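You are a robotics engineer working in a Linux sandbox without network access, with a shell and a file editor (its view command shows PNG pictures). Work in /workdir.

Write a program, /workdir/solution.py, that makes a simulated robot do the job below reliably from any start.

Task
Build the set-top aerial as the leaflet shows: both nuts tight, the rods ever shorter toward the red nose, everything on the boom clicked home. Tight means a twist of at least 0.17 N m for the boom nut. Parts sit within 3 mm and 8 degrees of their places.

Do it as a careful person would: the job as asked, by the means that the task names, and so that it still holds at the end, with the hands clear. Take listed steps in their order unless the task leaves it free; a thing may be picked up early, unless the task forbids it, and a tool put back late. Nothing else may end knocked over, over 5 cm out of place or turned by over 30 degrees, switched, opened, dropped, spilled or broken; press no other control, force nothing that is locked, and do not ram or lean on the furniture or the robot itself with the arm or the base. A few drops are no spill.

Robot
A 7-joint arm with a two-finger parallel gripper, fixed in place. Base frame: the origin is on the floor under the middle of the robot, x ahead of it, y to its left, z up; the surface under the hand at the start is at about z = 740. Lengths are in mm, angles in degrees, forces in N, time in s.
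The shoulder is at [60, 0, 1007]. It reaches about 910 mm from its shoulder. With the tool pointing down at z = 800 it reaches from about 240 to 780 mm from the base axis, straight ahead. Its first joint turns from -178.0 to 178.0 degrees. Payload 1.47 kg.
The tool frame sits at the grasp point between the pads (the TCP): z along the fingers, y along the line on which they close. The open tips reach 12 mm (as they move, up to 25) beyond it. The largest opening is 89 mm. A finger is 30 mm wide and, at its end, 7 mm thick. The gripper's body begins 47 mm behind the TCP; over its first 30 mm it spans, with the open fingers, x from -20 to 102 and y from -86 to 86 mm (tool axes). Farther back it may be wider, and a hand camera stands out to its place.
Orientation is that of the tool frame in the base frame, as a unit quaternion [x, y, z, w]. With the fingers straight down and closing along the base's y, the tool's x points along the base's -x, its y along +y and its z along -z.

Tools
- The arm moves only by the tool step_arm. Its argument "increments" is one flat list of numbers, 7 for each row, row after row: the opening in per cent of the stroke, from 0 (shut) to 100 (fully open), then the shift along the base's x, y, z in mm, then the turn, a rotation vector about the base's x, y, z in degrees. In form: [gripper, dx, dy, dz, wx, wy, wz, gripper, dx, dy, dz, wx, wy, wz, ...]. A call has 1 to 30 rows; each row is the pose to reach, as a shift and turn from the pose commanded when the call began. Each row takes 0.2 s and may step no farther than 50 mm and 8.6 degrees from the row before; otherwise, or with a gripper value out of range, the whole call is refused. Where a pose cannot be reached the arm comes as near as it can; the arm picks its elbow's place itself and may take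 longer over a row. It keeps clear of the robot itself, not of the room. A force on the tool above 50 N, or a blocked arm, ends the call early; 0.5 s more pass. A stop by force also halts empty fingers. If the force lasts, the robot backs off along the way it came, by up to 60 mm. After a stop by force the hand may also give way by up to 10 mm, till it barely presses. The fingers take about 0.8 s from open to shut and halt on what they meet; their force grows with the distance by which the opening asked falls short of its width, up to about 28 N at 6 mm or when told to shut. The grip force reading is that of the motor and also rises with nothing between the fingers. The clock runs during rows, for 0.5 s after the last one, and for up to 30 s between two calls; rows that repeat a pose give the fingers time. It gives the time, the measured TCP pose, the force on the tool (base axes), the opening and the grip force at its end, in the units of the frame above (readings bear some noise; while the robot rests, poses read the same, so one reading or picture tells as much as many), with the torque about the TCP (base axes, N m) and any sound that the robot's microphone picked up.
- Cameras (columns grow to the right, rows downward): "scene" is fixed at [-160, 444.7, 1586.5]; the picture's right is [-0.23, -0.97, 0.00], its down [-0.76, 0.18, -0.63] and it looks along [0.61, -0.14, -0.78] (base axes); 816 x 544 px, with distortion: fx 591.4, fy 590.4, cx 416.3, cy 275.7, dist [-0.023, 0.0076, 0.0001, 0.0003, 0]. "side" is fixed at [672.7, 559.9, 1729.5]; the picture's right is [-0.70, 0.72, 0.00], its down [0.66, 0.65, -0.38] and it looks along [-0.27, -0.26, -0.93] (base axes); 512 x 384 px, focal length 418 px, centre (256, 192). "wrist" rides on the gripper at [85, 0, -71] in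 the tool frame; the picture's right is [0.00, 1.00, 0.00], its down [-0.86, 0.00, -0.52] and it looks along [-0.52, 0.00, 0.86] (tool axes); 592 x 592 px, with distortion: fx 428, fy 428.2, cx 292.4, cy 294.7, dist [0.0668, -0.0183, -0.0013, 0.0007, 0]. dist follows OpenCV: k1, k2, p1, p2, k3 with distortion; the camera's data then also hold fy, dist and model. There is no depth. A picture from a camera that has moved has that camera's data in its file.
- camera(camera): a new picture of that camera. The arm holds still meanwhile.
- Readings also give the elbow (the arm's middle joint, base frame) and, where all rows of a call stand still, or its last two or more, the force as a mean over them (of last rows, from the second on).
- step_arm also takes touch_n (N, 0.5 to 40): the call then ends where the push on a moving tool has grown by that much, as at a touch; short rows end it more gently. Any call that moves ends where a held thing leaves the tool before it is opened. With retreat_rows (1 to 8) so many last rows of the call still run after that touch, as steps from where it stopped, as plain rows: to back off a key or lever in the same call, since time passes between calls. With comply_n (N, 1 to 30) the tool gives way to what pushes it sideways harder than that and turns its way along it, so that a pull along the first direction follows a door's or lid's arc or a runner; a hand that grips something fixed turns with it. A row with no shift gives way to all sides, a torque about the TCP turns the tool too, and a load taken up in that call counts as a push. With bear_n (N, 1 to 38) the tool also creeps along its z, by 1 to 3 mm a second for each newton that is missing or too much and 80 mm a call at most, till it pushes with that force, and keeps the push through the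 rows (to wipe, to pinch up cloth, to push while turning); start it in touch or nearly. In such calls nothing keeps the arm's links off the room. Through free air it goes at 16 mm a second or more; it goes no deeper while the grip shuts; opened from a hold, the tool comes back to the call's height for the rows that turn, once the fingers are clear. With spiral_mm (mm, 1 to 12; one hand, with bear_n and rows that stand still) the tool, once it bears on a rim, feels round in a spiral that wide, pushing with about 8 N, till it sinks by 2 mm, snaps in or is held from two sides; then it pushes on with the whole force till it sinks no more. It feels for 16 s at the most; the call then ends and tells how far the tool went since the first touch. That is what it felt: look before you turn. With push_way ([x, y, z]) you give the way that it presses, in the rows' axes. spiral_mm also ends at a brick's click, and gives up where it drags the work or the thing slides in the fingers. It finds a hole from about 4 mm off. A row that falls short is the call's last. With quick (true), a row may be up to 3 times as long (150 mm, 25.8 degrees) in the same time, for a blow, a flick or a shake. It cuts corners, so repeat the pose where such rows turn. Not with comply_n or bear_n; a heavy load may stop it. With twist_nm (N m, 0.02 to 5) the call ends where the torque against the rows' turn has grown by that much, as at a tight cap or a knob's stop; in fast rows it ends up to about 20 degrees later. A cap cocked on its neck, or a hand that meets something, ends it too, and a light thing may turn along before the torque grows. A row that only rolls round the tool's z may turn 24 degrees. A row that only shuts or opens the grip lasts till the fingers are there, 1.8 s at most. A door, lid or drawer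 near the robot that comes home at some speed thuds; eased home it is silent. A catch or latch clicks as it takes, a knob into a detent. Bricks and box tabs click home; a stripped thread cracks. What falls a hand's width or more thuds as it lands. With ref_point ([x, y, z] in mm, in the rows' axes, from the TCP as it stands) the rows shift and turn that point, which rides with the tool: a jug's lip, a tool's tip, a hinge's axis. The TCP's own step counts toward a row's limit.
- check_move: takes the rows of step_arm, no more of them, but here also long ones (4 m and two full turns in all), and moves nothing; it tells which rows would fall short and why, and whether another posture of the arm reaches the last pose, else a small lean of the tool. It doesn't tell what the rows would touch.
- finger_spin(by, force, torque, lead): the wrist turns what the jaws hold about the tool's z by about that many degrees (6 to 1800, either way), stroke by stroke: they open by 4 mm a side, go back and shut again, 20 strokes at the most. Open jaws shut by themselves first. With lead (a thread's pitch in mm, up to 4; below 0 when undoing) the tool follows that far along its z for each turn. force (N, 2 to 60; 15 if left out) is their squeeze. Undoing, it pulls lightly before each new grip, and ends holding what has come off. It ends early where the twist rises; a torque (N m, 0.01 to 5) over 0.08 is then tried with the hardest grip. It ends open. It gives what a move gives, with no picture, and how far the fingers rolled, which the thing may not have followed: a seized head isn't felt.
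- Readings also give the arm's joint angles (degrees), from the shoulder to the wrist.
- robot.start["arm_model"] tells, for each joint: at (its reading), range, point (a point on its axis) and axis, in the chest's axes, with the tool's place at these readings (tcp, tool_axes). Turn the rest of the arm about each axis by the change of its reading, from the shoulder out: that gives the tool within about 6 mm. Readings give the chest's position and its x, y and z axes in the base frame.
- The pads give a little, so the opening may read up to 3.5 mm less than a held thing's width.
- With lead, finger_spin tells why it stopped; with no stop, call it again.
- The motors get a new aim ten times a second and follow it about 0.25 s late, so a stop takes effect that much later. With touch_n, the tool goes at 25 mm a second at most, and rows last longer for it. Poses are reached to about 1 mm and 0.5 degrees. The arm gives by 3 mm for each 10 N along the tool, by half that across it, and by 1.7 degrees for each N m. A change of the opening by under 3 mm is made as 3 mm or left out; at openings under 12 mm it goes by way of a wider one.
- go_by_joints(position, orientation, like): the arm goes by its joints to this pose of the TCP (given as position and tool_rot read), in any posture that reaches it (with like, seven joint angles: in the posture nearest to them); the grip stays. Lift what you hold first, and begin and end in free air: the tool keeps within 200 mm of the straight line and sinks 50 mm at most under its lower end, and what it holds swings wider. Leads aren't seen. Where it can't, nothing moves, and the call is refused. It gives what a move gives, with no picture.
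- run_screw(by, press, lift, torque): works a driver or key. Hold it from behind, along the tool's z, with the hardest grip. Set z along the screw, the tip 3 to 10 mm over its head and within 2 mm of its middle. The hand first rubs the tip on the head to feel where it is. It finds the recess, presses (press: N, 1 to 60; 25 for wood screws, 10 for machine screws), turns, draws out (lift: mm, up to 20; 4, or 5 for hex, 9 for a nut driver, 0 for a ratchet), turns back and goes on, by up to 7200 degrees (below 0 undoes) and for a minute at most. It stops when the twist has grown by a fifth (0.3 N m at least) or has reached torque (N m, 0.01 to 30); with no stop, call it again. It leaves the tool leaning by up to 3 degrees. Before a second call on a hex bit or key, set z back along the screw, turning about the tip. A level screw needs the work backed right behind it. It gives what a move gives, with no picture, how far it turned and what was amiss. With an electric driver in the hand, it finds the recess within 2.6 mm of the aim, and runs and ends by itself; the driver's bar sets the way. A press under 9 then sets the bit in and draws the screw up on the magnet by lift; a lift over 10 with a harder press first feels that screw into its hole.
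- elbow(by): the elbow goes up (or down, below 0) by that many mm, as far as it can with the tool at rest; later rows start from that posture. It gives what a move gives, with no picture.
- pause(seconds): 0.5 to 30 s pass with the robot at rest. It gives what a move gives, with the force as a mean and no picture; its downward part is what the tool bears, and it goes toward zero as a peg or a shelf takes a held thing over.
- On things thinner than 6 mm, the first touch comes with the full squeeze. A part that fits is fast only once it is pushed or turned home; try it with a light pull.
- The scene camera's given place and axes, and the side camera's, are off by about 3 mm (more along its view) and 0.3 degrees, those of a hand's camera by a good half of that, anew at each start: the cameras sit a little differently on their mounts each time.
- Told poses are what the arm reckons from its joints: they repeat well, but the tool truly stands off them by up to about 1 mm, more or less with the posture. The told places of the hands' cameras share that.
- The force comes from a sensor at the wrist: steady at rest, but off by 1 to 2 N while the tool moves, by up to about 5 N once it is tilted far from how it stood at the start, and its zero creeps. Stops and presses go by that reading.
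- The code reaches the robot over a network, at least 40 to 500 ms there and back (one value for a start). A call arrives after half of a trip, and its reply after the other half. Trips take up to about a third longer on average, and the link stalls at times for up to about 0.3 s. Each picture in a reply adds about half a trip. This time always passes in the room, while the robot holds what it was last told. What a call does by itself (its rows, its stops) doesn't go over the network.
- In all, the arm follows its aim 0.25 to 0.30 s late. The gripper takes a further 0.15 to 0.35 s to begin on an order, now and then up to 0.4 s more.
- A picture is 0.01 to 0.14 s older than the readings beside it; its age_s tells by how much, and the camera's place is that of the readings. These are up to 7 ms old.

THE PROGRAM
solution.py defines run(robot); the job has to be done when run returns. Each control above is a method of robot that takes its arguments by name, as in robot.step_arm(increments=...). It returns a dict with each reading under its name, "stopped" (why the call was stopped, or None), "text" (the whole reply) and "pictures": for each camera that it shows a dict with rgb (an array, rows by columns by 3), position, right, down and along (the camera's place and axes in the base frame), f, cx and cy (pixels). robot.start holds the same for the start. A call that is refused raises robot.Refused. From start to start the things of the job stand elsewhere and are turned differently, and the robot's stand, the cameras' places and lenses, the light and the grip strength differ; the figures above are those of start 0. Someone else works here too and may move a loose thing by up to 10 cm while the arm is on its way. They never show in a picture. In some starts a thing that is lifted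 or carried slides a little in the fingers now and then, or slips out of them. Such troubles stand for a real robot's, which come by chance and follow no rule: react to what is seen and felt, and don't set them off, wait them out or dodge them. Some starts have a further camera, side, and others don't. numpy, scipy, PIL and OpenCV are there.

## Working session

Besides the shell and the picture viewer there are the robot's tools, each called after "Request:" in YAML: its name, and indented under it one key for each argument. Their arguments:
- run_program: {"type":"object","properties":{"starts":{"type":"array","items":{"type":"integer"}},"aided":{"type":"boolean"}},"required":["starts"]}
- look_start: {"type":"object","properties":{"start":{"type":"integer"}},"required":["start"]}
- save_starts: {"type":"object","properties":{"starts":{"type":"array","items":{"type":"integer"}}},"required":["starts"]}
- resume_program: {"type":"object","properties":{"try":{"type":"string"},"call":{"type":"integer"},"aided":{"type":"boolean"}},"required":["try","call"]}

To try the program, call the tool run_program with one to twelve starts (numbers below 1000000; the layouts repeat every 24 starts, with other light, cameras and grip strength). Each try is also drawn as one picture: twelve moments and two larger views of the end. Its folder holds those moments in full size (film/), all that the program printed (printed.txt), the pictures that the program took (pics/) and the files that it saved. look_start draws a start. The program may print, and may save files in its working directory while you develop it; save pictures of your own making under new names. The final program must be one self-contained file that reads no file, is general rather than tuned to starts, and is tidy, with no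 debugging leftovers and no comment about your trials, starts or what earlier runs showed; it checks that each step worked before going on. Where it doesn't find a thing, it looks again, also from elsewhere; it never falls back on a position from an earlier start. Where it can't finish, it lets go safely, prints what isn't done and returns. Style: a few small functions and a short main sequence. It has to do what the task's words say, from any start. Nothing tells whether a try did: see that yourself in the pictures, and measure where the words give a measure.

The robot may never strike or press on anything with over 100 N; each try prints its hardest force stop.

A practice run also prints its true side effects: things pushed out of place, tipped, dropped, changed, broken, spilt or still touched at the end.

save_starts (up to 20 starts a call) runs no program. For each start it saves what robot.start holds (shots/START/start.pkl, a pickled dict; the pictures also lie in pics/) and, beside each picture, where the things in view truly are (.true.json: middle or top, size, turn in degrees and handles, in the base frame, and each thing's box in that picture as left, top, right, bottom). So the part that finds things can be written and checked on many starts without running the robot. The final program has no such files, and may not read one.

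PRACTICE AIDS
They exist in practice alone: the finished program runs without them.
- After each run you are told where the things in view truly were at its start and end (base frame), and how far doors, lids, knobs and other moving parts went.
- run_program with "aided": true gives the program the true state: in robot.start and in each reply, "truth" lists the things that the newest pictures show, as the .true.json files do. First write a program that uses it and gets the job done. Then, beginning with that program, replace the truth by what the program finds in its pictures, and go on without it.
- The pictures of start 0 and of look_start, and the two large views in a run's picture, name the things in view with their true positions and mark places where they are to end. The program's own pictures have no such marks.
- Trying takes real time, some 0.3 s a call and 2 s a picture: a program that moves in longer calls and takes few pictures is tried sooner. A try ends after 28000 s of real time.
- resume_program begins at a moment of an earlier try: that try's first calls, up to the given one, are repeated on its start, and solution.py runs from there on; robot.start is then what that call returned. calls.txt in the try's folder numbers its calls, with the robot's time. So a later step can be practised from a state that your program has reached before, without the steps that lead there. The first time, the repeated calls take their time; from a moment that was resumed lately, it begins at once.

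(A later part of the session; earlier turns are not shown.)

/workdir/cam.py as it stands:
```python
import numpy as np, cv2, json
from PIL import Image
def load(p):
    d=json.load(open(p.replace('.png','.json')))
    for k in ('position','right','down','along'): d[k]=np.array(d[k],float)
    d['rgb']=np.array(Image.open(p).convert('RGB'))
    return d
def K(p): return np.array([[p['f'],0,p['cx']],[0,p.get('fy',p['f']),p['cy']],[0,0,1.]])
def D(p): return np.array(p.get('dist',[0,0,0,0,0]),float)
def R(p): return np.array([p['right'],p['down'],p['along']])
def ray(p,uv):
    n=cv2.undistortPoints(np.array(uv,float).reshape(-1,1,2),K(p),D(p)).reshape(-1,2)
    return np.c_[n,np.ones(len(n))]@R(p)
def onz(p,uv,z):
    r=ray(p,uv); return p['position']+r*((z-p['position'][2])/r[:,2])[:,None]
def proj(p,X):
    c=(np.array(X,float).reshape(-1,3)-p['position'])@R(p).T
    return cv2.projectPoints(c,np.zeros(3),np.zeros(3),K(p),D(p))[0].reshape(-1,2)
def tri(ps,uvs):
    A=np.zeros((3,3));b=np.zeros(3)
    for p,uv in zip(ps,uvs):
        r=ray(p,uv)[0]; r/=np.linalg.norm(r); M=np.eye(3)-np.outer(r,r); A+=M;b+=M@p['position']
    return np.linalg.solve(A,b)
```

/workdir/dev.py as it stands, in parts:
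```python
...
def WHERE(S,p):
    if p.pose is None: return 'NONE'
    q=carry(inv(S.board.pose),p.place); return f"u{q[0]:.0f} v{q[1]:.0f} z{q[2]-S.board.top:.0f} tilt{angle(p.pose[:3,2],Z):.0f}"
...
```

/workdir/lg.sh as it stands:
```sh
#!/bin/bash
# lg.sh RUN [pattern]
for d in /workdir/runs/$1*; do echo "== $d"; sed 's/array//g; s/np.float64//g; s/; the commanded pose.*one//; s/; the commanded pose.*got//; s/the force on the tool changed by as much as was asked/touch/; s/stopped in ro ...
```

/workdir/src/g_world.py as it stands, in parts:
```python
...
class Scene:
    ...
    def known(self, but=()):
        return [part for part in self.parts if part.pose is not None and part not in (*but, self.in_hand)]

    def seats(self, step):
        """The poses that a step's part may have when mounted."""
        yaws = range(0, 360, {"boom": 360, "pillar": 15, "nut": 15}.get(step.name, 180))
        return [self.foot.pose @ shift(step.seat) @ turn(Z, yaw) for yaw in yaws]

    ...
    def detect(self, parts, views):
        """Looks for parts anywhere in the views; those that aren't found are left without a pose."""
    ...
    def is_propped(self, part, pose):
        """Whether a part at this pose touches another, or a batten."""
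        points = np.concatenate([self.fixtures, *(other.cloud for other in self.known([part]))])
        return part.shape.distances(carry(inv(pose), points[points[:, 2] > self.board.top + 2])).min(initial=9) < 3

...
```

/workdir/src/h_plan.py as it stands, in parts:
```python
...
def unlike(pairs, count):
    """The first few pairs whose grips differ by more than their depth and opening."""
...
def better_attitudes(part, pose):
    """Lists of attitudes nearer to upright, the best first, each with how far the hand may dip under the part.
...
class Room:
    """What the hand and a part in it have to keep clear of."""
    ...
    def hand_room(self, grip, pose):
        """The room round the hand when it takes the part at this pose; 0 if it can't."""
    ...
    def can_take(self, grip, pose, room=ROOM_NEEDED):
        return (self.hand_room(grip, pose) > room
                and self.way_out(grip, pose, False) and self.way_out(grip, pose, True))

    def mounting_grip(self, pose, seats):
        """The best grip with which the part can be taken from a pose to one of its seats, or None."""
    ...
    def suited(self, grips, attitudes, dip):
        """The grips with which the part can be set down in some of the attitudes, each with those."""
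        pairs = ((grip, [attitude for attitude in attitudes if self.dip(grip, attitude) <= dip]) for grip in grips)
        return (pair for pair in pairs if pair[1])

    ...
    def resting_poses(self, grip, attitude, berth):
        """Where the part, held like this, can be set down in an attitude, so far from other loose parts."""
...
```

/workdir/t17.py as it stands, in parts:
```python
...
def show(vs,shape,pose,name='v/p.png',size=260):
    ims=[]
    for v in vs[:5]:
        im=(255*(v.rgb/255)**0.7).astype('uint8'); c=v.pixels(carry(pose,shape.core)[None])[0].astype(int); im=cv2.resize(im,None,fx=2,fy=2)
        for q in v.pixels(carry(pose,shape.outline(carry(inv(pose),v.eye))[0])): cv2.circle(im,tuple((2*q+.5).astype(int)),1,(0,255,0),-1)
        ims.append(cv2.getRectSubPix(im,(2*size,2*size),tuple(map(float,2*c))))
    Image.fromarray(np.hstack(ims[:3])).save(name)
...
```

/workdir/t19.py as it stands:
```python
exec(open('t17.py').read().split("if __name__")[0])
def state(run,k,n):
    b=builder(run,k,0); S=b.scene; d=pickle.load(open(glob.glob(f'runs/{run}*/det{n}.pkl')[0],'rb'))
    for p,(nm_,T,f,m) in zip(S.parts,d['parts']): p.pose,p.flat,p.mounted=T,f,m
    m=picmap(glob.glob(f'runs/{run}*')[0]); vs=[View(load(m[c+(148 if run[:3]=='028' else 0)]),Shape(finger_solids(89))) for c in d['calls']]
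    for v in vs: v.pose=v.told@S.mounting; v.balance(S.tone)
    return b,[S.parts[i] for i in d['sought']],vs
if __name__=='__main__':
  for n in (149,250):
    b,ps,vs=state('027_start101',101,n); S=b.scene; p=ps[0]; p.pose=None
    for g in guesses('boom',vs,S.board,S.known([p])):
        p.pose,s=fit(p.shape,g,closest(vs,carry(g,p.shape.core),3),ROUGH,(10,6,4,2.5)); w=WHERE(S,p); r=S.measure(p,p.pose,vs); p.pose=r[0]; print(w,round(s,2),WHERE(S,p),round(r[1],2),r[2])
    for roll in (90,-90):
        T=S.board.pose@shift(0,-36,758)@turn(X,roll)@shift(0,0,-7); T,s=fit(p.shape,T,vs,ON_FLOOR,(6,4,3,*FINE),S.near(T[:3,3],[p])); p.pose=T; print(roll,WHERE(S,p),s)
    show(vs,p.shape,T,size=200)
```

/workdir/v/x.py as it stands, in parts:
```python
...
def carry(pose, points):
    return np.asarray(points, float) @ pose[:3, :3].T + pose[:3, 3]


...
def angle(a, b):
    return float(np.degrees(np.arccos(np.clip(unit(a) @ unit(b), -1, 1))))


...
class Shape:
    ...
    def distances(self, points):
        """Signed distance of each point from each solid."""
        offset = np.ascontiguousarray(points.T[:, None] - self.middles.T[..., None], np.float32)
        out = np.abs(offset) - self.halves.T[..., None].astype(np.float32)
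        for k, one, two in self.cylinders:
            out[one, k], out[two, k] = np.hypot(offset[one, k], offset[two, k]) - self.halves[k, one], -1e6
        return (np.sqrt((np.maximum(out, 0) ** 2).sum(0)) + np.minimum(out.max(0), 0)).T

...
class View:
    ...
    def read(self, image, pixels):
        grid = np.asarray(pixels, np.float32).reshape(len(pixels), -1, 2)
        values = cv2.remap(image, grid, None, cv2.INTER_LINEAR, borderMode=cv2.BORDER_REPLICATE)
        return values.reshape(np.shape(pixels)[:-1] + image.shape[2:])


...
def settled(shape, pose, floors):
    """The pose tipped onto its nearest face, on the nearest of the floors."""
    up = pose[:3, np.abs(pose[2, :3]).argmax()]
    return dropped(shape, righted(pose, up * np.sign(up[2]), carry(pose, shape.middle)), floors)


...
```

```bash
cd /workdir && ./lg.sh 039_start123 . 190 | tail -n +18 | grep -v -E "miss|clutter|lowered" | head -80; ./lg.sh 039 "SETBACK|no way|secure|trail|pop|Trace|detect.*NONE|shove|thud|met" 120 | grep -v 123
```

```text
[52|22] detect lid 0.78 True u178 v52 z10 tilt0
[52|22] detect nut 0.72 True u151 v-58 z8 tilt0
[52|22] detect nut 0.63 True u121 v-159 z8 tilt0
[52|22] detect pillar 0.77 True u-130 v-40 z20 tilt0
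[52|22] detect pillar 0.73 True u-181 v-7 z20 tilt0
[89|25] board -0.0909083394700474
[90|26] detect rod 220 0.47 False u378 v14 z0 tilt176
[166|59] detect rod 220 0.49 False u377 v14 z0 tilt175
[166|59] detect rod 160 0.61 True u-357 v-62 z9 tilt90
[166|59] detect box 0.58 True u-159 v58 z12 tilt90
he [0.22 1.72 -2.67] [0.07 0.05 -0.01] top 747.90909166053 [360. 163.] 701
[176|62] sight pillar 0.79 [0.12 -0.09 0. ] [-0. 0. 0.15]
[182|65] gripped pillar 20.0 20 [-0.1 0.3 0.6]
[187|70] hold pillar firm (0.69, ([0.62, -0.11, -0.01]), ([0., 0., 0.])) (0.6, ([2.5 , -0.13, -2.42]), ([-0. , 5.1, 0. ]))
[187|70] sight foot 0.52 [-0.1 -0.2 -0. ] [-0. -0. 0.01]
[195|73] home pillar [0.68 0.39 0.07]
[198|76] sight pillar 0.83 [-0.19 0.27 0.8 ] [-0.24 0.09 -0.02]
[198|76] done pillar 0
[203|80] sight pillar 0.78 [-0.18 -0.24 -0. ] [-0. 0. -0.04]
[210|83] gripped pillar 18.9 20 [-0.5 -0.8 0.2]
[218|89] hold pillar firm (0.69, ([-0.32, -0.01, 0.01]), ([-0., -0., 0.])) (0.67, ([1.09, 0.07, -1.98]), ([0., 3., 0.]))
[218|89] sight foot 0.59 [0.12 0.5 -0. ] [0. 0. -0.07]
[227|93] home pillar [0.06 0.09 -0.12]
[230|96] sight pillar 0.97 [-0.14 -0.17 0.8 ] [-0.16 0.34 -0.09]
[230|96] done pillar 0
[240|100] sight boom 0.89 [0.43 -0.29 -0. ] [-0. -0. 0.04]
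[245|103] gripped boom 20.0 20 [-0.4 -0.4 -0.1]
[251|107] SETBACK boom the hand was stopped on its way row 6: the held thing left the tool
[285|123] detect boom 0.49 False u-0 v-10 z24 tilt85
[285|123] rearrange rod 180 u223 v18 z18 tilt0 > 0 lean 0 0 ((17.6), (24.6)) [0. -0. 46.] [130. -105. 748.]
[297|126] sight rod 180 0.77 [-0.24 0.19 0. ] [-0. 0. 0.03]
[303|129] gripped rod 180 17.9 17.6 [-0.1 0.3 0.2]
[314|135] set down rod 180 [-0.2 0.5 4.1] row 3: touch
[342|146] detect rod 180 0.49 False u130 v-106 z22 tilt0
[342|146] rearrange boom u-2 v-12 z22 tilt68 > 43 lean 37 54 ((14.0), (18.5)) [-8. 32. 7.] [-183. -136. 764.]
[354|149] sight boom 0.5 [0.14 0.14 -0.01] [-0.07 -0.05 -0.53]
[359|152] gripped boom 0.0 14.0 [1.1 1.6 2.4]
[388|165] detect boom 0.41 True u-1 v-35 z10 tilt90
[388|165] rearrange boom u-1 v-35 z10 tilt90 > 90 lean 0 0 ((14.0), (18.5)) [-13. -31. 7.] [-178. -147. 766.]
[403|169] sight boom 0.9 [1.35 -0.74 0. ] [-0. -0. -0.08]
[409|172] gripped boom 14.0 14.0 [-0.1 -0.1 0.2]
[418|178] set down boom [-0.2 -0.3 1.8] row 3: touch
[444|192] detect boom 0.33 True u-183 v-143 z18 tilt90
[444|192] rearrange boom u-183 v-143 z18 tilt90 > 90 lean 0 0 ((14.0), (27.0)) [-2. 19. 7.] [-20. -137. 766.]
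[458|195] sight boom 0.59 [0.64 1.23 -0. ] [0. 0. -1.33]
[464|198] gripped boom 14.0 14.0 [-0.5 -0.1 0. ]
[475|204] set down boom [0.4 1.1 -5.1] row 6: touch
[505|216] detect boom 0.55 True u-26 v-141 z10 tilt90
[505|216] rearrange boom u-26 v-141 z10 tilt90 > 90 lean 0 0 ((14.0), (27.0)) [-2. 19. 7.] [-180. -148. 766.]
[519|219] sight boom 0.95 [0.24 0.01 -0. ] [0. 0. 0.01]
[524|222] gripped boom 14.0 14.0 [-0.5 -0.5 0. ]
[539|229] set down boom [-0.1 -1.2 1.6] row 3: touch
[565|243] detect boom 0.08 False NONE
[608|259] detect boom 0.04 False NONE
[642|274] detect boom 0 False NONE
[701|301] detect boom 0 False NONE
real 512.229775428772
== /workdir/runs/039_start114
 <258 step_arm> pop [333.4, 536.3, 865.1] [0.0, -1.4, 1.8] [-0.12, 0.16, 0.0] 34.0 
[770|261] secure lid 1
== /workdir/runs/039_start115
[1177|410] SETBACK rod 220 the fingers missed it None
== /workdir/runs/039_start116
[460|127] no way nut u180 v42 z8 tilt0
[496|142] no way nut u180 v42 z8 tilt0
[496|142] shove nut u180 v42 z8 tilt0 lean 20 0 [42. -18. 0.]
[517|147] shoved row 10: touch
== /workdir/runs/039_start117
== /workdir/runs/039_start118
[803|252] SETBACK lid something lies in the way None
== /workdir/runs/039_start119
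== /workdir/runs/039_start120
[157|54] SETBACK pillar the hand was stopped on its way row 5: the held thing left the tool
[238|100] SETBACK pillar it slipped out of the fingers None
[321|144] SETBACK boom the fingers missed it None
[364|161] SETBACK boom it did not come away freely row 5: the held thing left the tool
== /workdir/runs/039_start121
[854|259] SETBACK lid something lies in the way None
[251|107] SETBACK boom the hand was stopped on its way row 6: the held thing left the tool
[362|154] SETBACK boom the fingers missed it None
[565|243] detect boom 0.08 False NONE
[608|259] detect boom 0.04 False NONE
[642|274] detect boom 0 False NONE
[701|301] detect boom 0 False NONE
== /workdir/runs/039_start124
```

View /workdir/runs/039_start123/film.png

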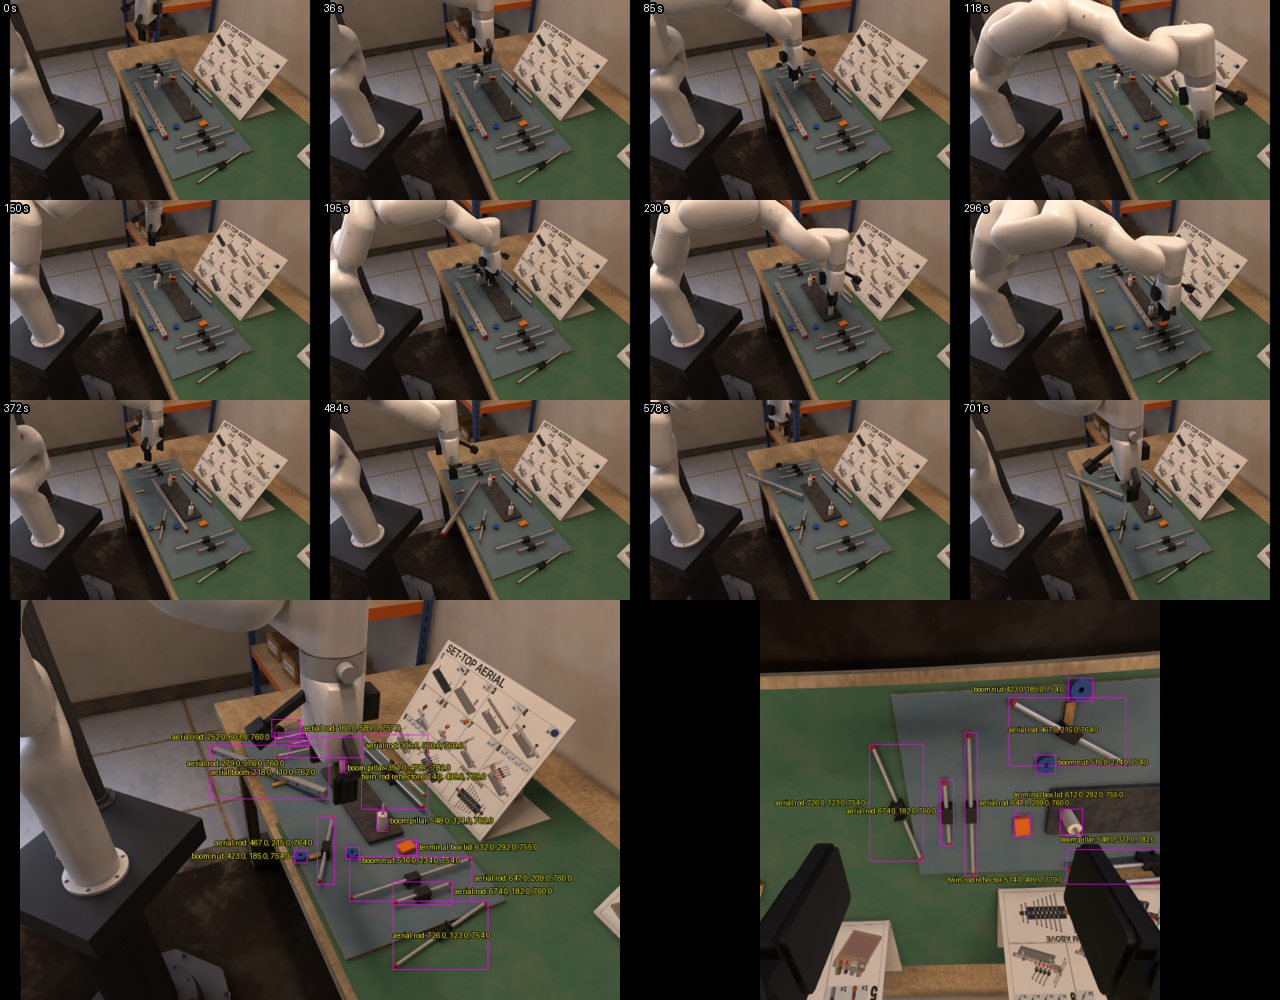

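```bash
cd /workdir && cat mc.py; cat tp.py; cat tpall.sh; cat stress.py; ls runs | wc -l; ls runs/*/scene.pkl | wc -l
```

```text
exec(open('tp.py').read().split("if __name__")[0])
import signal
def perturb(b,rng):
    S=b.scene; d=shift(*rng.normal(0,1.2,2),0)
    S.board.pose=d@S.board.pose; S.fixtures=carry(d,S.fixtures)
    for p in S.parts: p.pose=nudge(p.pose,np.r_[rng.normal(0,0.7,2),0,0,0,rng.normal(0,0.7)],p.place)
def staged(k,n,rng):
    b=fake(k); perturb(b,rng); S=b.scene
    for s in STEPS[:n]:
        p=next(p for p in S.named(s.name) if not p.mounted); p.pose=b.scene.seats(s)[0]; p.mounted=True
    return b
def drop(b,step,rng):
    S=b.scene; p=next(p for p in S.named(step.name) if not p.mounted); a=p.place; c=b.scene.seats(step)[0][:3,3]
    for _ in range(500):
        xy=a+(c-a)*rng.uniform()+np.r_[rng.normal(0,45,2),0] if not NEAR[0] else c+np.r_[rng.normal(0,35,2),0]
        rolls=[turn(Y,r) for r in (0,90,-90,180)]+([] if p.has_bar or p.name=='boom' else [turn(X,90)])
        if p.name=='pillar': rolls=rolls[:2]
        if p.name=='reflector': rolls=rolls[:3]
        if p.name=='boom': rolls=[rolls[0],rolls[0],turn(X,90)]
        T=shift(xy)@turn(Z,rng.uniform(0,360))@rolls[rng.integers(len(rolls))]@shift(-p.shape.core)
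        for fl in (740,748,762):
            T=dropped(p.shape,T,[fl]); pts=carry(T,p.shape.cloud); loc=carry(inv(S.board.pose),pts)
            if loc[:,1].min()<-230 or carry(inv(S.board.pose),carry(T,p.shape.core))[1]<-180 or S.board.before_leaflet(pts)<0: break
            if (pts[:,2]<S.board.floor(pts)-.1).any(): continue
            if any(o.shape.distances(carry(inv(o.pose),pts)).min()<-0.1 for o in S.known([p])): continue
            if fl==762 and not S.foot.covers(carry(T,p.shape.core)*(1,1,0)+Z*755,-3): break
            if fl==748 and S.board.overhang(carry(T,p.shape.core))>0: break
            if len(S.fixtures) and p.shape.distances(carry(inv(T),S.fixtures[S.fixtures[:,2]>750])).min()<0: break
            if any(o.shape.hides(carry(inv(o.pose),pts[::5]),carry(inv(o.pose),pts.mean(0)+Z*5000),0).mean()>(1.4 if not p.has_bar else 0.0) for o in S.known([p])): break
            p.pose=T; return p
class Done(Exception): pass
NEAR=[0]
def case(seed):
    NEAR[0]=seed>=1000
    rng=np.random.default_rng(seed); k=int(rng.integers(24)); n=int(rng.integers(len(STEPS)))
    if seed>=2000: n=int(rng.choice([0,1,3,4,5,6]))
    b=staged(k,n,rng); p=drop(b,STEPS[n],rng); return k,n,b,p
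def alarm(*a): raise GiveUp('TIMEOUT')
if __name__=='__main__':
  signal.signal(signal.SIGALRM,alarm)
  mode=sys.argv[1]
  for seed in [int(a) for a in sys.argv[2:]]:
    out=[]; t=time.time(); signal.alarm(240)
    if mode=='p':
        b=fake(seed%24); perturb(b,np.random.default_rng(seed)); head=f'L{seed%24}'
    else:
        k,n,b,p=case(seed); q=carry(inv(b.scene.board.pose),p.place)
        head=f"L{k} n{n} {p.name} tilt{angle(p.pose[:3,2],Z):.0f} u{q[0]:.0f} v{q[1]:.0f} z{q[2]:.0f} yaw{heading(p.pose[:3,1])+45:.0f}"
        b.make_way=lambda s:False; b.scene.to_do=lambda: [] if p.mounted else [STEPS[n]]
        for o in b.scene.named(p.name):
            if o is not p and not o.mounted: o.pose=None
        b.scene.parts=[o for o in b.scene.parts if o.pose is not None]
    simulate(b,out); signal.alarm(0)
    print(seed,head,f'{time.time()-t:.0f}s',' | '.join(out),flush=True)
exec(open('off.py').read())
# offline planning of the whole build on the true layouts
def fake(k):
    st=pickle.load(open(f'shots/{k}/start.pkl','rb'))
    class R: start=st
    b=Builder(R); S=b.scene; T=truth(k)
    B=Board.__new__(Board); B.top=748; B.half=np.array([360,163.])
    slots={'rod 260':258,'rod 240':-222,'rod 220':334,'rod 200':-298,'rod 180':220,'rod 160':-336,'rod 140':-260,'rod 120':296}
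    U=unit(np.array([1.,-1,0])); V=unit(np.array([1.,1,0]))
    c=np.median([np.array(t['centre'])-U*slots[t['nm']]-V*17 for t in T if t['nm'] in slots],0)
    B.pose=shift(c[0],c[1],0)@turn(Z,-45); S.board=B
    area=B.area(0); loc=carry(inv(B.pose),area)
    vb=carry(inv(B.pose),next(t['centre'] for t in T if t['nm']=='boom'))[1]
    S.fixtures=np.r_[area[(np.abs(np.abs(loc[...,0])-128)<6)&(np.abs(loc[...,1]-vb)<23)]+Z*8,area[B.overhang(area)>-2.5]]
    S.named('foot')[0].pose=B.pose@shift(0,27,748)
    for t in T:
        p=next(p for p in S.named(t['nm']) if p.pose is None)
        p.pose=shift(t['centre'])@turn(Z,t['yaw'])@turn(Y,t['tilt']*SIGN)@shift(-p.shape.middle)
        if p.name!='boom':
            p.pose=shift(Z*(t['foot_top_z'][0] if t['tilt'] in(0,90) else p.cloud[:,2].min())-Z*p.cloud[:,2].min())@p.pose
    return b
SIGN=-1 if '-m' in sys.argv else 1
def simulate(b,out):
    S=b.scene; st={}
    def take(part,grip): st.update(part=part,grip=grip,t=time.time())
    def set_down(pose):
        p,g=st['part'],st['grip']; a=(p.pose@g.tool)[:3,2]; c=(pose@g.tool)[:3,2]
        out.append(f"{p.name}{'*' if g.width<10 else ''} {angle(p.pose[:3,2],Z):.0f}>{angle(pose[:3,2],Z):.0f} L{angle(a,-Z):.0f}>{angle(c,-Z):.0f} @{carry(inv(S.board.pose),pose[:3,3])[:2].round().astype(int)}")
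        p.pose=settled(p.shape,pose,[748])
        if p.name in EITHER_WAY_UP and p.pose[2,2]<-.9: p.pose=p.pose@shift(0,0,p.shape.high[2])@turn(X,180)
    def finish(step,part):
        part.pose=b.scene.seats(step)[0]; part.mounted=True
        if step.name=='boom': out.append('BOOM')
        if st['grip'].cost>1: out.append(f"{part.name}:c{st['grip'].cost:.0f}")
    def shove(part):
        if not (plan:=Room(S,part).shove()): return False
        g,sl=plan; out.append(f"SHOVE L{angle((part.pose@g.tool)[:3,2],-Z):.0f} g{g.gap} {carry(turn(Z,45),sl)[:2].round()}"); part.pose=shift(sl)@part.pose; return True
    b.shove=shove; b.take=take; b.set_down=set_down; b.insert=lambda s:None; b.finish=finish
    def locate(name):
        if any(p.doubted for p in S.parts):
            p=next(p for p in S.parts if p.doubted); raise GiveUp(f'FAIL {p.name} tilt {angle(p.pose[:3,2],Z):.0f} at {carry(inv(S.board.pose),p.place).round()}')
        return [p for p in S.named(name) if not p.mounted]
    b.locate=locate
    try: b.build()
    except GiveUp as e: out.append(str(e))
if __name__=='__main__':
  for k in [int(a) for a in sys.argv[1:] if a[0]!='-']:
    out=[]; t=time.time(); simulate(fake(k),out)
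    print(k,f'{time.time()-t:.0f}s',' | '.join(out),flush=True)
export OPENBLAS_NUM_THREADS=1; timeout 560 python3 tp.py $(seq 0 2 22) $1 > v/tp0.txt 2>&1 & timeout 560 python3 tp.py $(seq 1 2 23) $1 > v/tp1.txt 2>&1; wait; sort -n v/tp0.txt v/tp1.txt | sed 's/  */ /g; s/\[ /[/g; s/ 0>0//g; s/rod //g'
exec(open('/workdir/dev.py').read())
import random, inspect
P_DROP=0.5
def run(robot):
    rnd=random.Random(int(time.time()*1000)); R=_count(robot); plain=R.step_arm; st=dict(plan=None,seen=set())
    b=Builder(R); HOOK(b)
    take=b.take
    def take2(part,grip):
        take(part,grip); st['plan']=None
        if id(part) not in st['seen']:
            st['seen'].add(id(part))
            if rnd.random()<P_DROP*(0.4 if part.name in('boom','pillar') else 1): st['plan']=rnd.choice(['way','way','seat'])
    b.take=take2
    def step_arm(increments,**kw):
        names=[f.function for f in inspect.stack()[:9]]; rows=np.reshape(increments,(-1,7))
        if b.scene.in_hand and ((st['plan']=='way' and 'travel' in names and len(rows)>5) or (st['plan'] and 'aim_at' in names)):
            k=rnd.randrange(len(rows)) if 'travel' in names else 0; st['plan']=None
            rows=rows[:k+1] if k else np.zeros((1,7)); rows=np.r_[rows,rows[-1:],rows[-1:],rows[-1:]]; rows[max(k-1,0):,0]=opening(b.grip.width+14)
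            plain(increments=rows.ravel().tolist()); r=plain(increments=[0.]*7*4); r['stopped']='left the tool'
            q=carry(inv(b.scene.board.pose),r['position']); NOTE('DROP',b.scene.in_hand.name,q[:2].round(),round(q[2]-748)); return r
        return plain(increments=increments,**kw)
    R.step_arm=step_arm
    try:
        b.scene.survey(); HOOK(b); skipped=[]; to_do=b.scene.to_do; b.scene.to_do=lambda:[s for s in to_do() if s not in skipped]
        while b.scene.to_do():
            try: b.build()
            except GiveUp as e:
                s=b.scene.to_do()[0]; NOTE('GAVEUP',e,[WHERE(b.scene,p) for p in b.scene.named(s.name)]); print('GAVEUP',e); skipped.append(s)
                if s.name in('pillar','boom') or len(skipped)>3: break
                if s.name=='box': skipped.append(STEPS[6])
        b.withdraw()
    except Exception:
        import traceback; log(traceback.format_exc())
    log('real',time.time()-_T)
102
70
```

```bash
cd /workdir && ls runs/039_start123/*.pkl && cat > t25.py <<'EOF'
exec(open('t19.py').read().split("if __name__=='__main__':\n  for n")[0])
import time
for n in (165,216):
    b,ps,vs=state('039_start123',123,n); S=b.scene; p=ps[0]; S.detect(ps,vs)
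    print([(o.name,WHERE(S,o)) for o in S.known() if carry(inv(S.board.pose),o.place)[1]<-20])
    r=Room(S,p); seats=S.seats(STEPS[2])
    print('spots',[tuple(carry(inv(S.board.pose),s)[:2].round().astype(int).tolist()) for s in r.spots])
    for att,dip in better_attitudes(p,p.pose):
        pairs=list(r.suited(r.best_grips,att,dip)); ok=[q for q in pairs if r.can_take(q[0],p.pose)]
        print([round(angle(a[:3,2],Z)) for a in att],dip,len(pairs),len(ok))
        for g,ch in list(unlike(iter(ok),3)):
            for a in ch:
                for berth in (25,6):
                    rs=list(itertools.islice(r.resting_poses(g,a,berth),60)); print('   ',g.tool[:3,3].round(),g.gap,round(r.hand_room(g,p.pose),1),berth,len(rs),[bool(r.mounting_grip(settled(p.shape,x,[748]),seats)) for x in rs[:8]],[round(angle(settled(p.shape,x,[748])[:3,2],Z)) for x in rs[:3]])
EOF
OPENBLAS_NUM_THREADS=1 python3 t25.py
```

```text
runs/039_start123/det123.pkl
runs/039_start123/det146.pkl
runs/039_start123/det165.pkl
runs/039_start123/det192.pkl
runs/039_start123/det216.pkl
runs/039_start123/det243.pkl
runs/039_start123/scene.pkl
detect boom 0.41 True u-1 v-35 z10 tilt90
[('boom', 'u-1 v-35 z10 tilt90'), ('rod 180', 'u130 v-106 z22 tilt0'), ('rod 160', 'u-357 v-62 z9 tilt90'), ('nut', 'u152 v-58 z8 tilt0'), ('nut', 'u121 v-159 z8 tilt0')]
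spots [(-14, -81), (-62, -81), (10, -117), (-38, -117), (-146, -81), (202, -21), (-98, -57), (-170, -45), (-98, -105), (10, -45), (202, -93), (-38, -45), (-170, -117), (58, -117), (94, -45), (-170, 3), (310, -93), (226, -57), (-266, -105), (334, -129), (-2, -141), (-50, -141), (46, -141), (334, -105), (-182, -141), (-266, -141), (310, -141), (334, -57), (250, -141), (-338, -9), (-338, 51), (334, 63)]
[0, 180] 0 0 0
[8, 172] 0 0 0
[43, 137] 0 16 16
    [ -2. -31.   7.] 21.0 2.7 25 0 [] []
    [ -2. -31.   7.] 21.0 2.7 6 4 [True, True, True, True] [0, 0, 0]
    [ -2. -31.   7.] 21.0 2.7 25 0 [] []
    [ -2. -31.   7.] 21.0 2.7 6 4 [False, False, False, False] [180, 180, 180]
    [ -2. -31.   7.] 21.0 2.7 25 0 [] []
    [ -2. -31.   7.] 21.0 2.7 6 3 [True, True, True] [0, 0, 0]
    [ -2. -31.   7.] 21.0 2.7 25 0 [] []
    [ -2. -31.   7.] 21.0 2.7 6 4 [False, False, False, False] [180, 180, 180]
    [-13. -31.   7.] 21.0 2.9 25 0 [] []
    [-13. -31.   7.] 21.0 2.9 6 3 [True, True, True] [0, 0, 0]
    [-13. -31.   7.] 21.0 2.9 25 0 [] []
    [-13. -31.   7.] 21.0 2.9 6 6 [False, False, False, False, False, False] [180, 180, 180]
[0, 180] 8 0 0
[8, 172] 8 0 0
[43, 137] 8 298 136
    [ -2. -25.   7.] 21.0 2.2 25 0 [] []
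    [ -2. -25.   7.] 21.0 2.2 6 1 [True] [0]
    [ -2. -25.   7.] 21.0 2.2 25 0 [] []
    [ -2. -25.   7.] 21.0 2.2 6 4 [False, False, False, False] [180, 180, 180]
    [ -2. -25.   7.] 21.0 2.2 25 0 [] []
    [ -2. -25.   7.] 21.0 2.2 6 3 [True, True, True] [0, 0, 0]
    [ -2. -25.   7.] 21.0 2.2 25 0 [] []
    [ -2. -25.   7.] 21.0 2.2 6 1 [False] [180]
    [ -2. -31.   7.] 27.0 1.7 25 0 [] []
    [ -2. -31.   7.] 27.0 1.7 6 3 [True, True, True] [0, 0, 0]
    [ -2. -31.   7.] 27.0 1.7 25 0 [] []
    [ -2. -31.   7.] 27.0 1.7 6 4 [False, False, False, False] [180, 180, 180]
detect boom 0.55 True u-26 v-141 z10 tilt90
[('boom', 'u-26 v-141 z10 tilt90'), ('rod 180', 'u130 v-106 z22 tilt1'), ('rod 160', 'u-357 v-62 z9 tilt90'), ('nut', 'u152 v-58 z8 tilt0'), ('nut', 'u121 v-158 z8 tilt0')]
spots [(-26, -105), (-74, -93), (-146, -81), (-2, -69), (22, -117), (-50, -57), (-98, -57), (-170, -45), (202, -21), (-50, -141), (-170, -117), (202, -93), (70, -117), (94, -45), (-170, 3), (-266, -105), (310, -105), (226, -57), (334, -141), (22, 99), (-26, -141), (22, -141), (334, -117), (-74, -141), (-182, -141), (-266, -141), (70, -141), (298, -141), (334, -69), (250, -141), (-338, -9), (-338, 51)]
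[0, 180] 0 0 0
[8, 172] 0 0 0
[43, 137] 0 16 16
    [-2. 31.  7.] 21.0 8.0 25 0 [] []
    [-2. 31.  7.] 21.0 8.0 6 9 [True, True, True, True, True, True, True, True] [0, 0, 0]
    [-2. 31.  7.] 21.0 8.0 25 0 [] []
    [-2. 31.  7.] 21.0 8.0 6 7 [False, False, False, False, False, False, False] [180, 180, 180]
    [-2. 31.  7.] 21.0 8.0 25 0 [] []
    [-2. 31.  7.] 21.0 8.0 6 7 [True, True, True, True, True, True, True] [0, 0, 0]
    [-2. 31.  7.] 21.0 8.0 25 0 [] []
    [-2. 31.  7.] 21.0 8.0 6 9 [False, False, False, False, False, False, False, False] [180, 180, 180]
    [ 9. 31.  7.] 21.0 8.0 25 0 [] []
    [ 9. 31.  7.] 21.0 8.0 6 9 [True, True, True, True, True, True, True, True] [0, 0, 0]
    [ 9. 31.  7.] 21.0 8.0 25 0 [] []
    [ 9. 31.  7.] 21.0 8.0 6 7 [False, False, False, False, False, False, False] [180, 180, 180]
[0, 180] 8 0 0
[8, 172] 8 0 0
[43, 137] 8 298 276
    [-2. 22.  7.] 27.0 7.1 25 0 [] []
    [-2. 22.  7.] 27.0 7.1 6 6 [True, True, True, True, True, True] [0, 0, 0]
    [-2. 22.  7.] 27.0 7.1 25 0 [] []
    [-2. 22.  7.] 27.0 7.1 6 6 [False, False, False, False, False, False] [180, 180, 180]
    [-2. 22.  7.] 27.0 7.1 25 0 [] []
    [-2. 22.  7.] 27.0 7.1 6 6 [True, True, True, True, True, True] [0, 0, 0]
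    [-2. 22.  7.] 27.0 7.1 25 0 [] []
    [-2. 22.  7.] 27.0 7.1 6 6 [False, False, False, False, False, False] [180, 180, 180]
    [-8. 21.  7.] 21.0 8.0 25 0 [] []
    [-8. 21.  7.] 21.0 8.0 6 3 [True, True, True] [0, 0, 0]
    [-8. 21.  7.] 21.0 8.0 25 0 [] []
    [-8. 21.  7.] 21.0 8.0 6 10 [False, False, False, False, False, False, False, False] [180, 180, 180]
```

```bash
cd /workdir && cat > t25.py <<'EOF'
exec(open('t19.py').read().split("if __name__=='__main__':\n  for n")[0])
import time
b,ps,vs=state('039_start123',123,243); S=b.scene; p=ps[0]; last=p.pose; print(WHERE(S,p))
T,s=fit(p.shape,last,vs,ROUGH,(4,*FINE)); p.pose=T; print(WHERE(S,p),s,S.is_propped(p,T))
T,s=fit(p.shape,last,vs,ROUGH,(10,6,4,*FINE)); p.pose=T; print(WHERE(S,p),s,S.is_propped(p,T))
show(vs,p.shape,last,size=250)
for SURROUND in (130,230):
    p.pose=last; S.detect(ps,vs)
EOF
OPENBLAS_NUM_THREADS=1 python3 t25.py
```

```text
u-181 v-142 z18 tilt90
u-181 v-143 z16 tilt80 0.38280008925574527 False
u-181 v-144 z15 tilt81 0.6068778474012367 False
detect boom 0.09 False NONE
detect boom 0.09 False NONE
```

View /workdir/v/p.png

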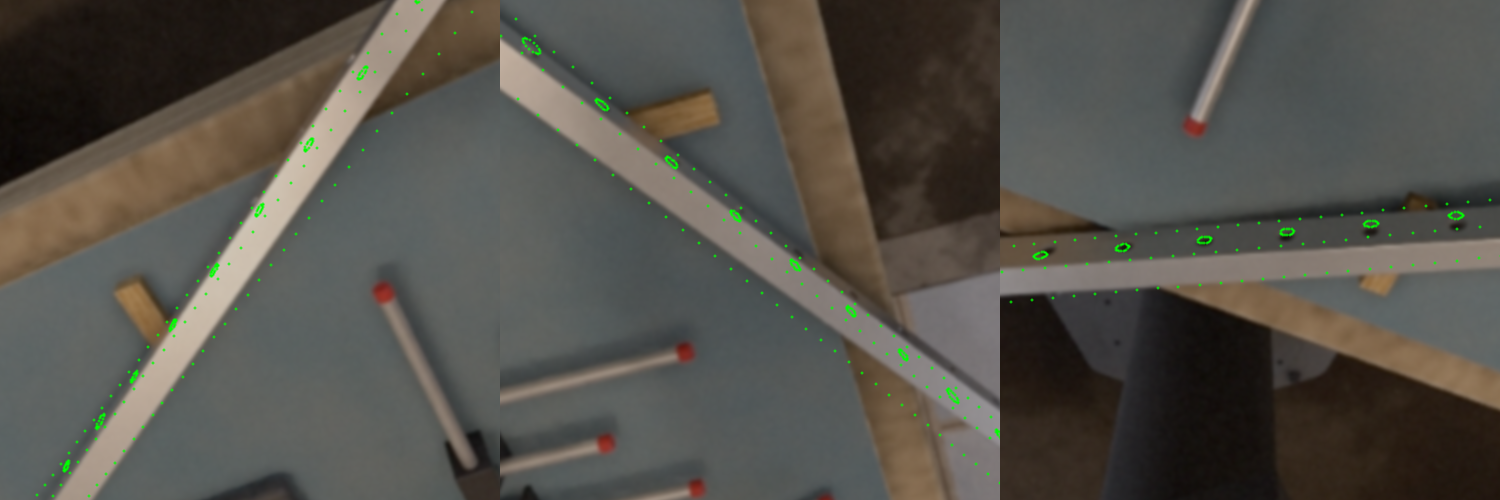

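```bash
cd /workdir && cat > t25.py <<'EOF'
exec(open('t19.py').read().split("if __name__=='__main__':\n  for n")[0])
b,ps,vs=state('039_start123',123,243); S=b.scene; p=ps[0]; last=p.pose; print(WHERE(S,p))
T,s=fit(p.shape,last,vs,ROUGH,(10,6,4,*FINE)); p.pose=T; print(T.round(2))
F=S.fixtures[S.fixtures[:,2]>750]; L=carry(inv(S.board.pose),F)
for side in (L[:,0]<0,L[:,0]>0): print(side.sum(),L[side].min(0),L[side].max(0))
print(p.shape.distances(carry(inv(T),F)).min())
import glob
for f in sorted(glob.glob('runs/039*/scene.pkl')):
    sc=pickle.load(open(f,'rb')); F=sc['fixtures']; F=F[F[:,2]>752]; L=carry(inv(sc['board']['pose']),F)
    print(f,[(side.sum(),L[side].min(0)[:2].round(),L[side].max(0)[:2].round()) for side in (L[:,0]<0,L[:,0]>0) if side.any()])
EOF
OPENBLAS_NUM_THREADS=1 python3 t25.py | sed 's/array//g; s/np.int64//g'
```

```text
u-181 v-142 z18 tilt90
[[-9.6000e-01 -1.3000e-01  2.3000e-01  2.1724e+02]
 [ 2.5000e-01 -1.3000e-01  9.6000e-01  4.0170e+02]
 [-9.0000e-02  9.8000e-01  1.6000e-01  7.6121e+02]
 [ 0.0000e+00  0.0000e+00  0.0000e+00  1.0000e+00]]
5 [-126. -142.  756.] [-120. -136.  756.]Traceback (most recent call last):
  File "/workdir/t25.py", line 5, in <module>
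    for side in (L[:,0]<0,L[:,0]>0): print(side.sum(),L[side].min(0),L[side].max(0))
                                                      ~~~~~~~~~~~^^^
    return umr_minimum(a, axis, None, out, keepdims, initial, where)
ValueError: zero-size array to reduction operation minimum which has no identity
```

```bash
cd /workdir && cat > t25.py <<'EOF'
exec(open('off.py').read())
for f in sorted(glob.glob('runs/0[23][0-9]*/scene.pkl'))[-46:]:
    sc=pickle.load(open(f,'rb')); F=sc['fixtures']; F=F[F[:,2]>752]; L=carry(inv(sc['board']['pose']),F); B=sc['parts'][1][1]
    print(f[5:-10],B is not None and carry(inv(sc['board']['pose']),B[:3,3])[:2].round(),[(int(side.sum()),*L[side].min(0)[:2].round().astype(int).tolist(),*L[side].max(0)[:2].round().astype(int).tolist()) for side in (L[:,0]<0,L[:,0]>0) if side.any()],sc['tone'].round(2))
EOF
OPENBLAS_NUM_THREADS=1 python3 t25.py | sed 's/  */ /g'
```

```text
020_start81 [ -1. -120.] [(22, -132, -142, -123, -100), (21, 120, -142, 132, -100)] [-0.01 0.06 4.38]
020_start83 [ 1. -120.] [(18, -132, -142, -123, -100), (8, 123, -139, 132, -133)] [-0.01 0.04 4.57]
020_start85 [ -1. -121.] [(18, -132, -142, -123, -100), (22, 123, -142, 132, -100)] [-0.07 0.06 4.25]
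020_start86 [ -0. -121.] [(8, -132, -142, -123, -136), (12, 123, -142, 132, -133)] [0. 0.03 4.35]
020_start87 [ 1. -123.] [(11, -132, -145, -120, -139), (8, 123, -142, 132, -136)] [-0.13 0.04 4.38]
020_start88 [ -1. -120.] [(8, -132, -139, -123, -133), (13, 120, -142, 132, -133)] [-0.08 0.04 4.47]
020_start91 [ 2. -120.] [(18, -129, -139, -120, -97), (30, 123, -142, 135, -100)] [0.02 0.06 4.87]
025_start75 [ 1. -122.] [(20, -129, -142, -120, -100), (20, 123, -142, 132, -103)] [-0.22 0.06 4.51]
025_start85 [ -1. -121.] [(18, -132, -142, -123, -100), (24, 120, -142, 132, -100)] [-0.07 0.06 4.25]
025_start87 [ 1. -123.] [(19, -132, -145, -120, -103), (8, 123, -142, 132, -136)] [-0.13 0.04 4.38]
025_start92 [ 1. -121.] [(22, -132, -142, -120, -100), (22, 123, -142, 132, -100)] [-0.06 0.06 4.47]
025_start93 [ -2. -123.] [(8, -135, -142, -126, -136), (15, 120, -145, 129, -106)] [-0.08 0.07 4.43]
025_start94 [ 3. -112.] [(22, -132, -142, -123, -124), (14, 123, -142, 132, -130)] [-0.09 0.04 4.25]
025_start95 [ -4. -121.] [(20, -135, -142, -126, -100), (21, 117, -142, 129, -100)] [-0.08 0.06 4.61]
025_start96 [ 5. -141.] [(35, -135, -121, -123, -100), (32, 120, -130, 132, -100)] [-0.02 0.05 4.52]
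026_start100 [ -2. -120.] [(24, -135, -142, -123, -100), (16, 120, -139, 129, -100)] [-0. 0.04 4.44]
026_start97 [ -1. -119.] [(8, -132, -139, -123, -133), (8, 126, -142, 132, -133)] [-0.16 0.05 4.41]
026_start98 [ -0. -120.] [(18, -132, -142, -123, -100), (20, 123, -142, 132, -100)] [-0.07 0.07 4.36]
026_start99 [ 1. -121.] [(16, -132, -142, -120, -100), (16, 123, -142, 132, -100)] [-0.01 0.04 4.3 ]
027_start101 [ 0. -122.] [(56, -132, -142, -123, -100), (54, 123, -142, 132, -100)] [-0.06 0.07 4.8 ]
027_start102 [ 0. -122.] [(56, -132, -142, -123, -100), (60, 123, -151, 132, -103)] [-0.04 0.04 4.52]
027_start103 [ 1. -121.] [(8, -132, -142, -123, -136), (10, 123, -142, 132, -133)] [-0.06 0.05 4.28]
027_start104 [ -0. -120.] [(56, -132, -142, -123, -100), (10, 123, -109, 132, -100)] [-0.09 0.05 4.68]
027_start105 [ -2. -123.] [(60, -132, -151, -123, -103), (8, 120, -142, 129, -136)] [-0.07 0.05 4.67]
027_start106 [ -2. -121.] [(8, -135, -142, -126, -136), (10, 120, -142, 129, -133)] [-0.02 0.07 4.31]
027_start107 [ -1. -123.] [(60, -132, -151, -123, -103), (60, 123, -151, 132, -103)] [-0.03 0.06 4.46]
027_start122 [ -1. -121.] [(56, -132, -142, -123, -100), (44, 123, -142, 132, -100)] [-0.05 0.05 4.65]
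028_start101 [ 0. -122.] [(56, -132, -142, -123, -100), (54, 123, -142, 132, -100)] [-0.06 0.07 4.8 ]
029_start108 [ -5. -121.] [(52, -135, -142, -126, -103), (69, 117, -142, 129, -100)] [-0.1 0.03 4.39]
029_start109 [ 0. -123.] [(12, -132, -151, -123, -139), (8, 123, -142, 132, -136)] [-0.09 0.06 4.47]
029_start110 [ 1. -121.] [(46, -132, -142, -120, -100), (56, 123, -142, 132, -100)] [-0.13 0.06 4.47]
029_start111 [ 0. -123.] [(44, 123, -151, 132, -106)] [-0.08 0.07 4.47]
029_start112 [ -2. -122.] [(56, -135, -142, -126, -100), (52, 120, -142, 129, -103)] [-0.09 0.04 4.64]
029_start113 [ 2. -121.] [(8, -129, -142, -120, -136), (11, 123, -142, 135, -136)] [-0.06 0.06 4.29]
029_start129 [ -1. -122.] [(60, -132, -151, -123, -103), (56, 123, -142, 132, -100)] [-0.03 0.04 4.72]
029_start146 [ -1. -121.] [(12, -132, -142, -123, -133), (12, 123, -142, 132, -133)] [-0.08 0.06 4.33]
039_start114 [ 2. -120.] [(8, -129, -142, -120, -136), (8, 129, -142, 135, -133)] [-0.03 0.05 4.21]
039_start115 [ 0. -121.] [(12, -132, -142, -123, -133), (12, 123, -142, 132, -133)] [-0.03 0.07 4.42]
039_start116 [ 0. -121.] [(8, -132, -142, -123, -136), (12, 123, -142, 132, -133)] [-0.12 0.06 4.59]
039_start117 [ 1. -121.] [(59, -132, -142, -120, -100), (33, 123, -142, 135, -100)] [-0.21 0.08 4.4 ]
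039_start118 [ 1. -112.] [(31, -135, -142, -123, -124), (14, 120, -142, 129, -130)] [-0.05 0.04 4.51]
039_start119 [ -1. -119.] [(52, -132, -139, -123, -100), (56, 123, -139, 132, -97)] [-0.11 0.08 4.39]
039_start120 [ 5. -132.] [(22, -135, -118, -126, -100), (18, 120, -115, 129, -100)] [-0.03 0.05 4.3 ]
039_start121 [ 1. -121.] [(44, -132, -142, -123, -100), (44, 123, -142, 132, -100)] [-0.09 0.06 4.39]
039_start123 [ 1. -122.] [(5, -126, -142, -120, -136)] [-0.01 0.05 3.89]
039_start124 [ -2. -120.] [(12, -135, -142, -123, -133), (12, 120, -142, 129, -133)] [-0.02 0.05 4.52]
```

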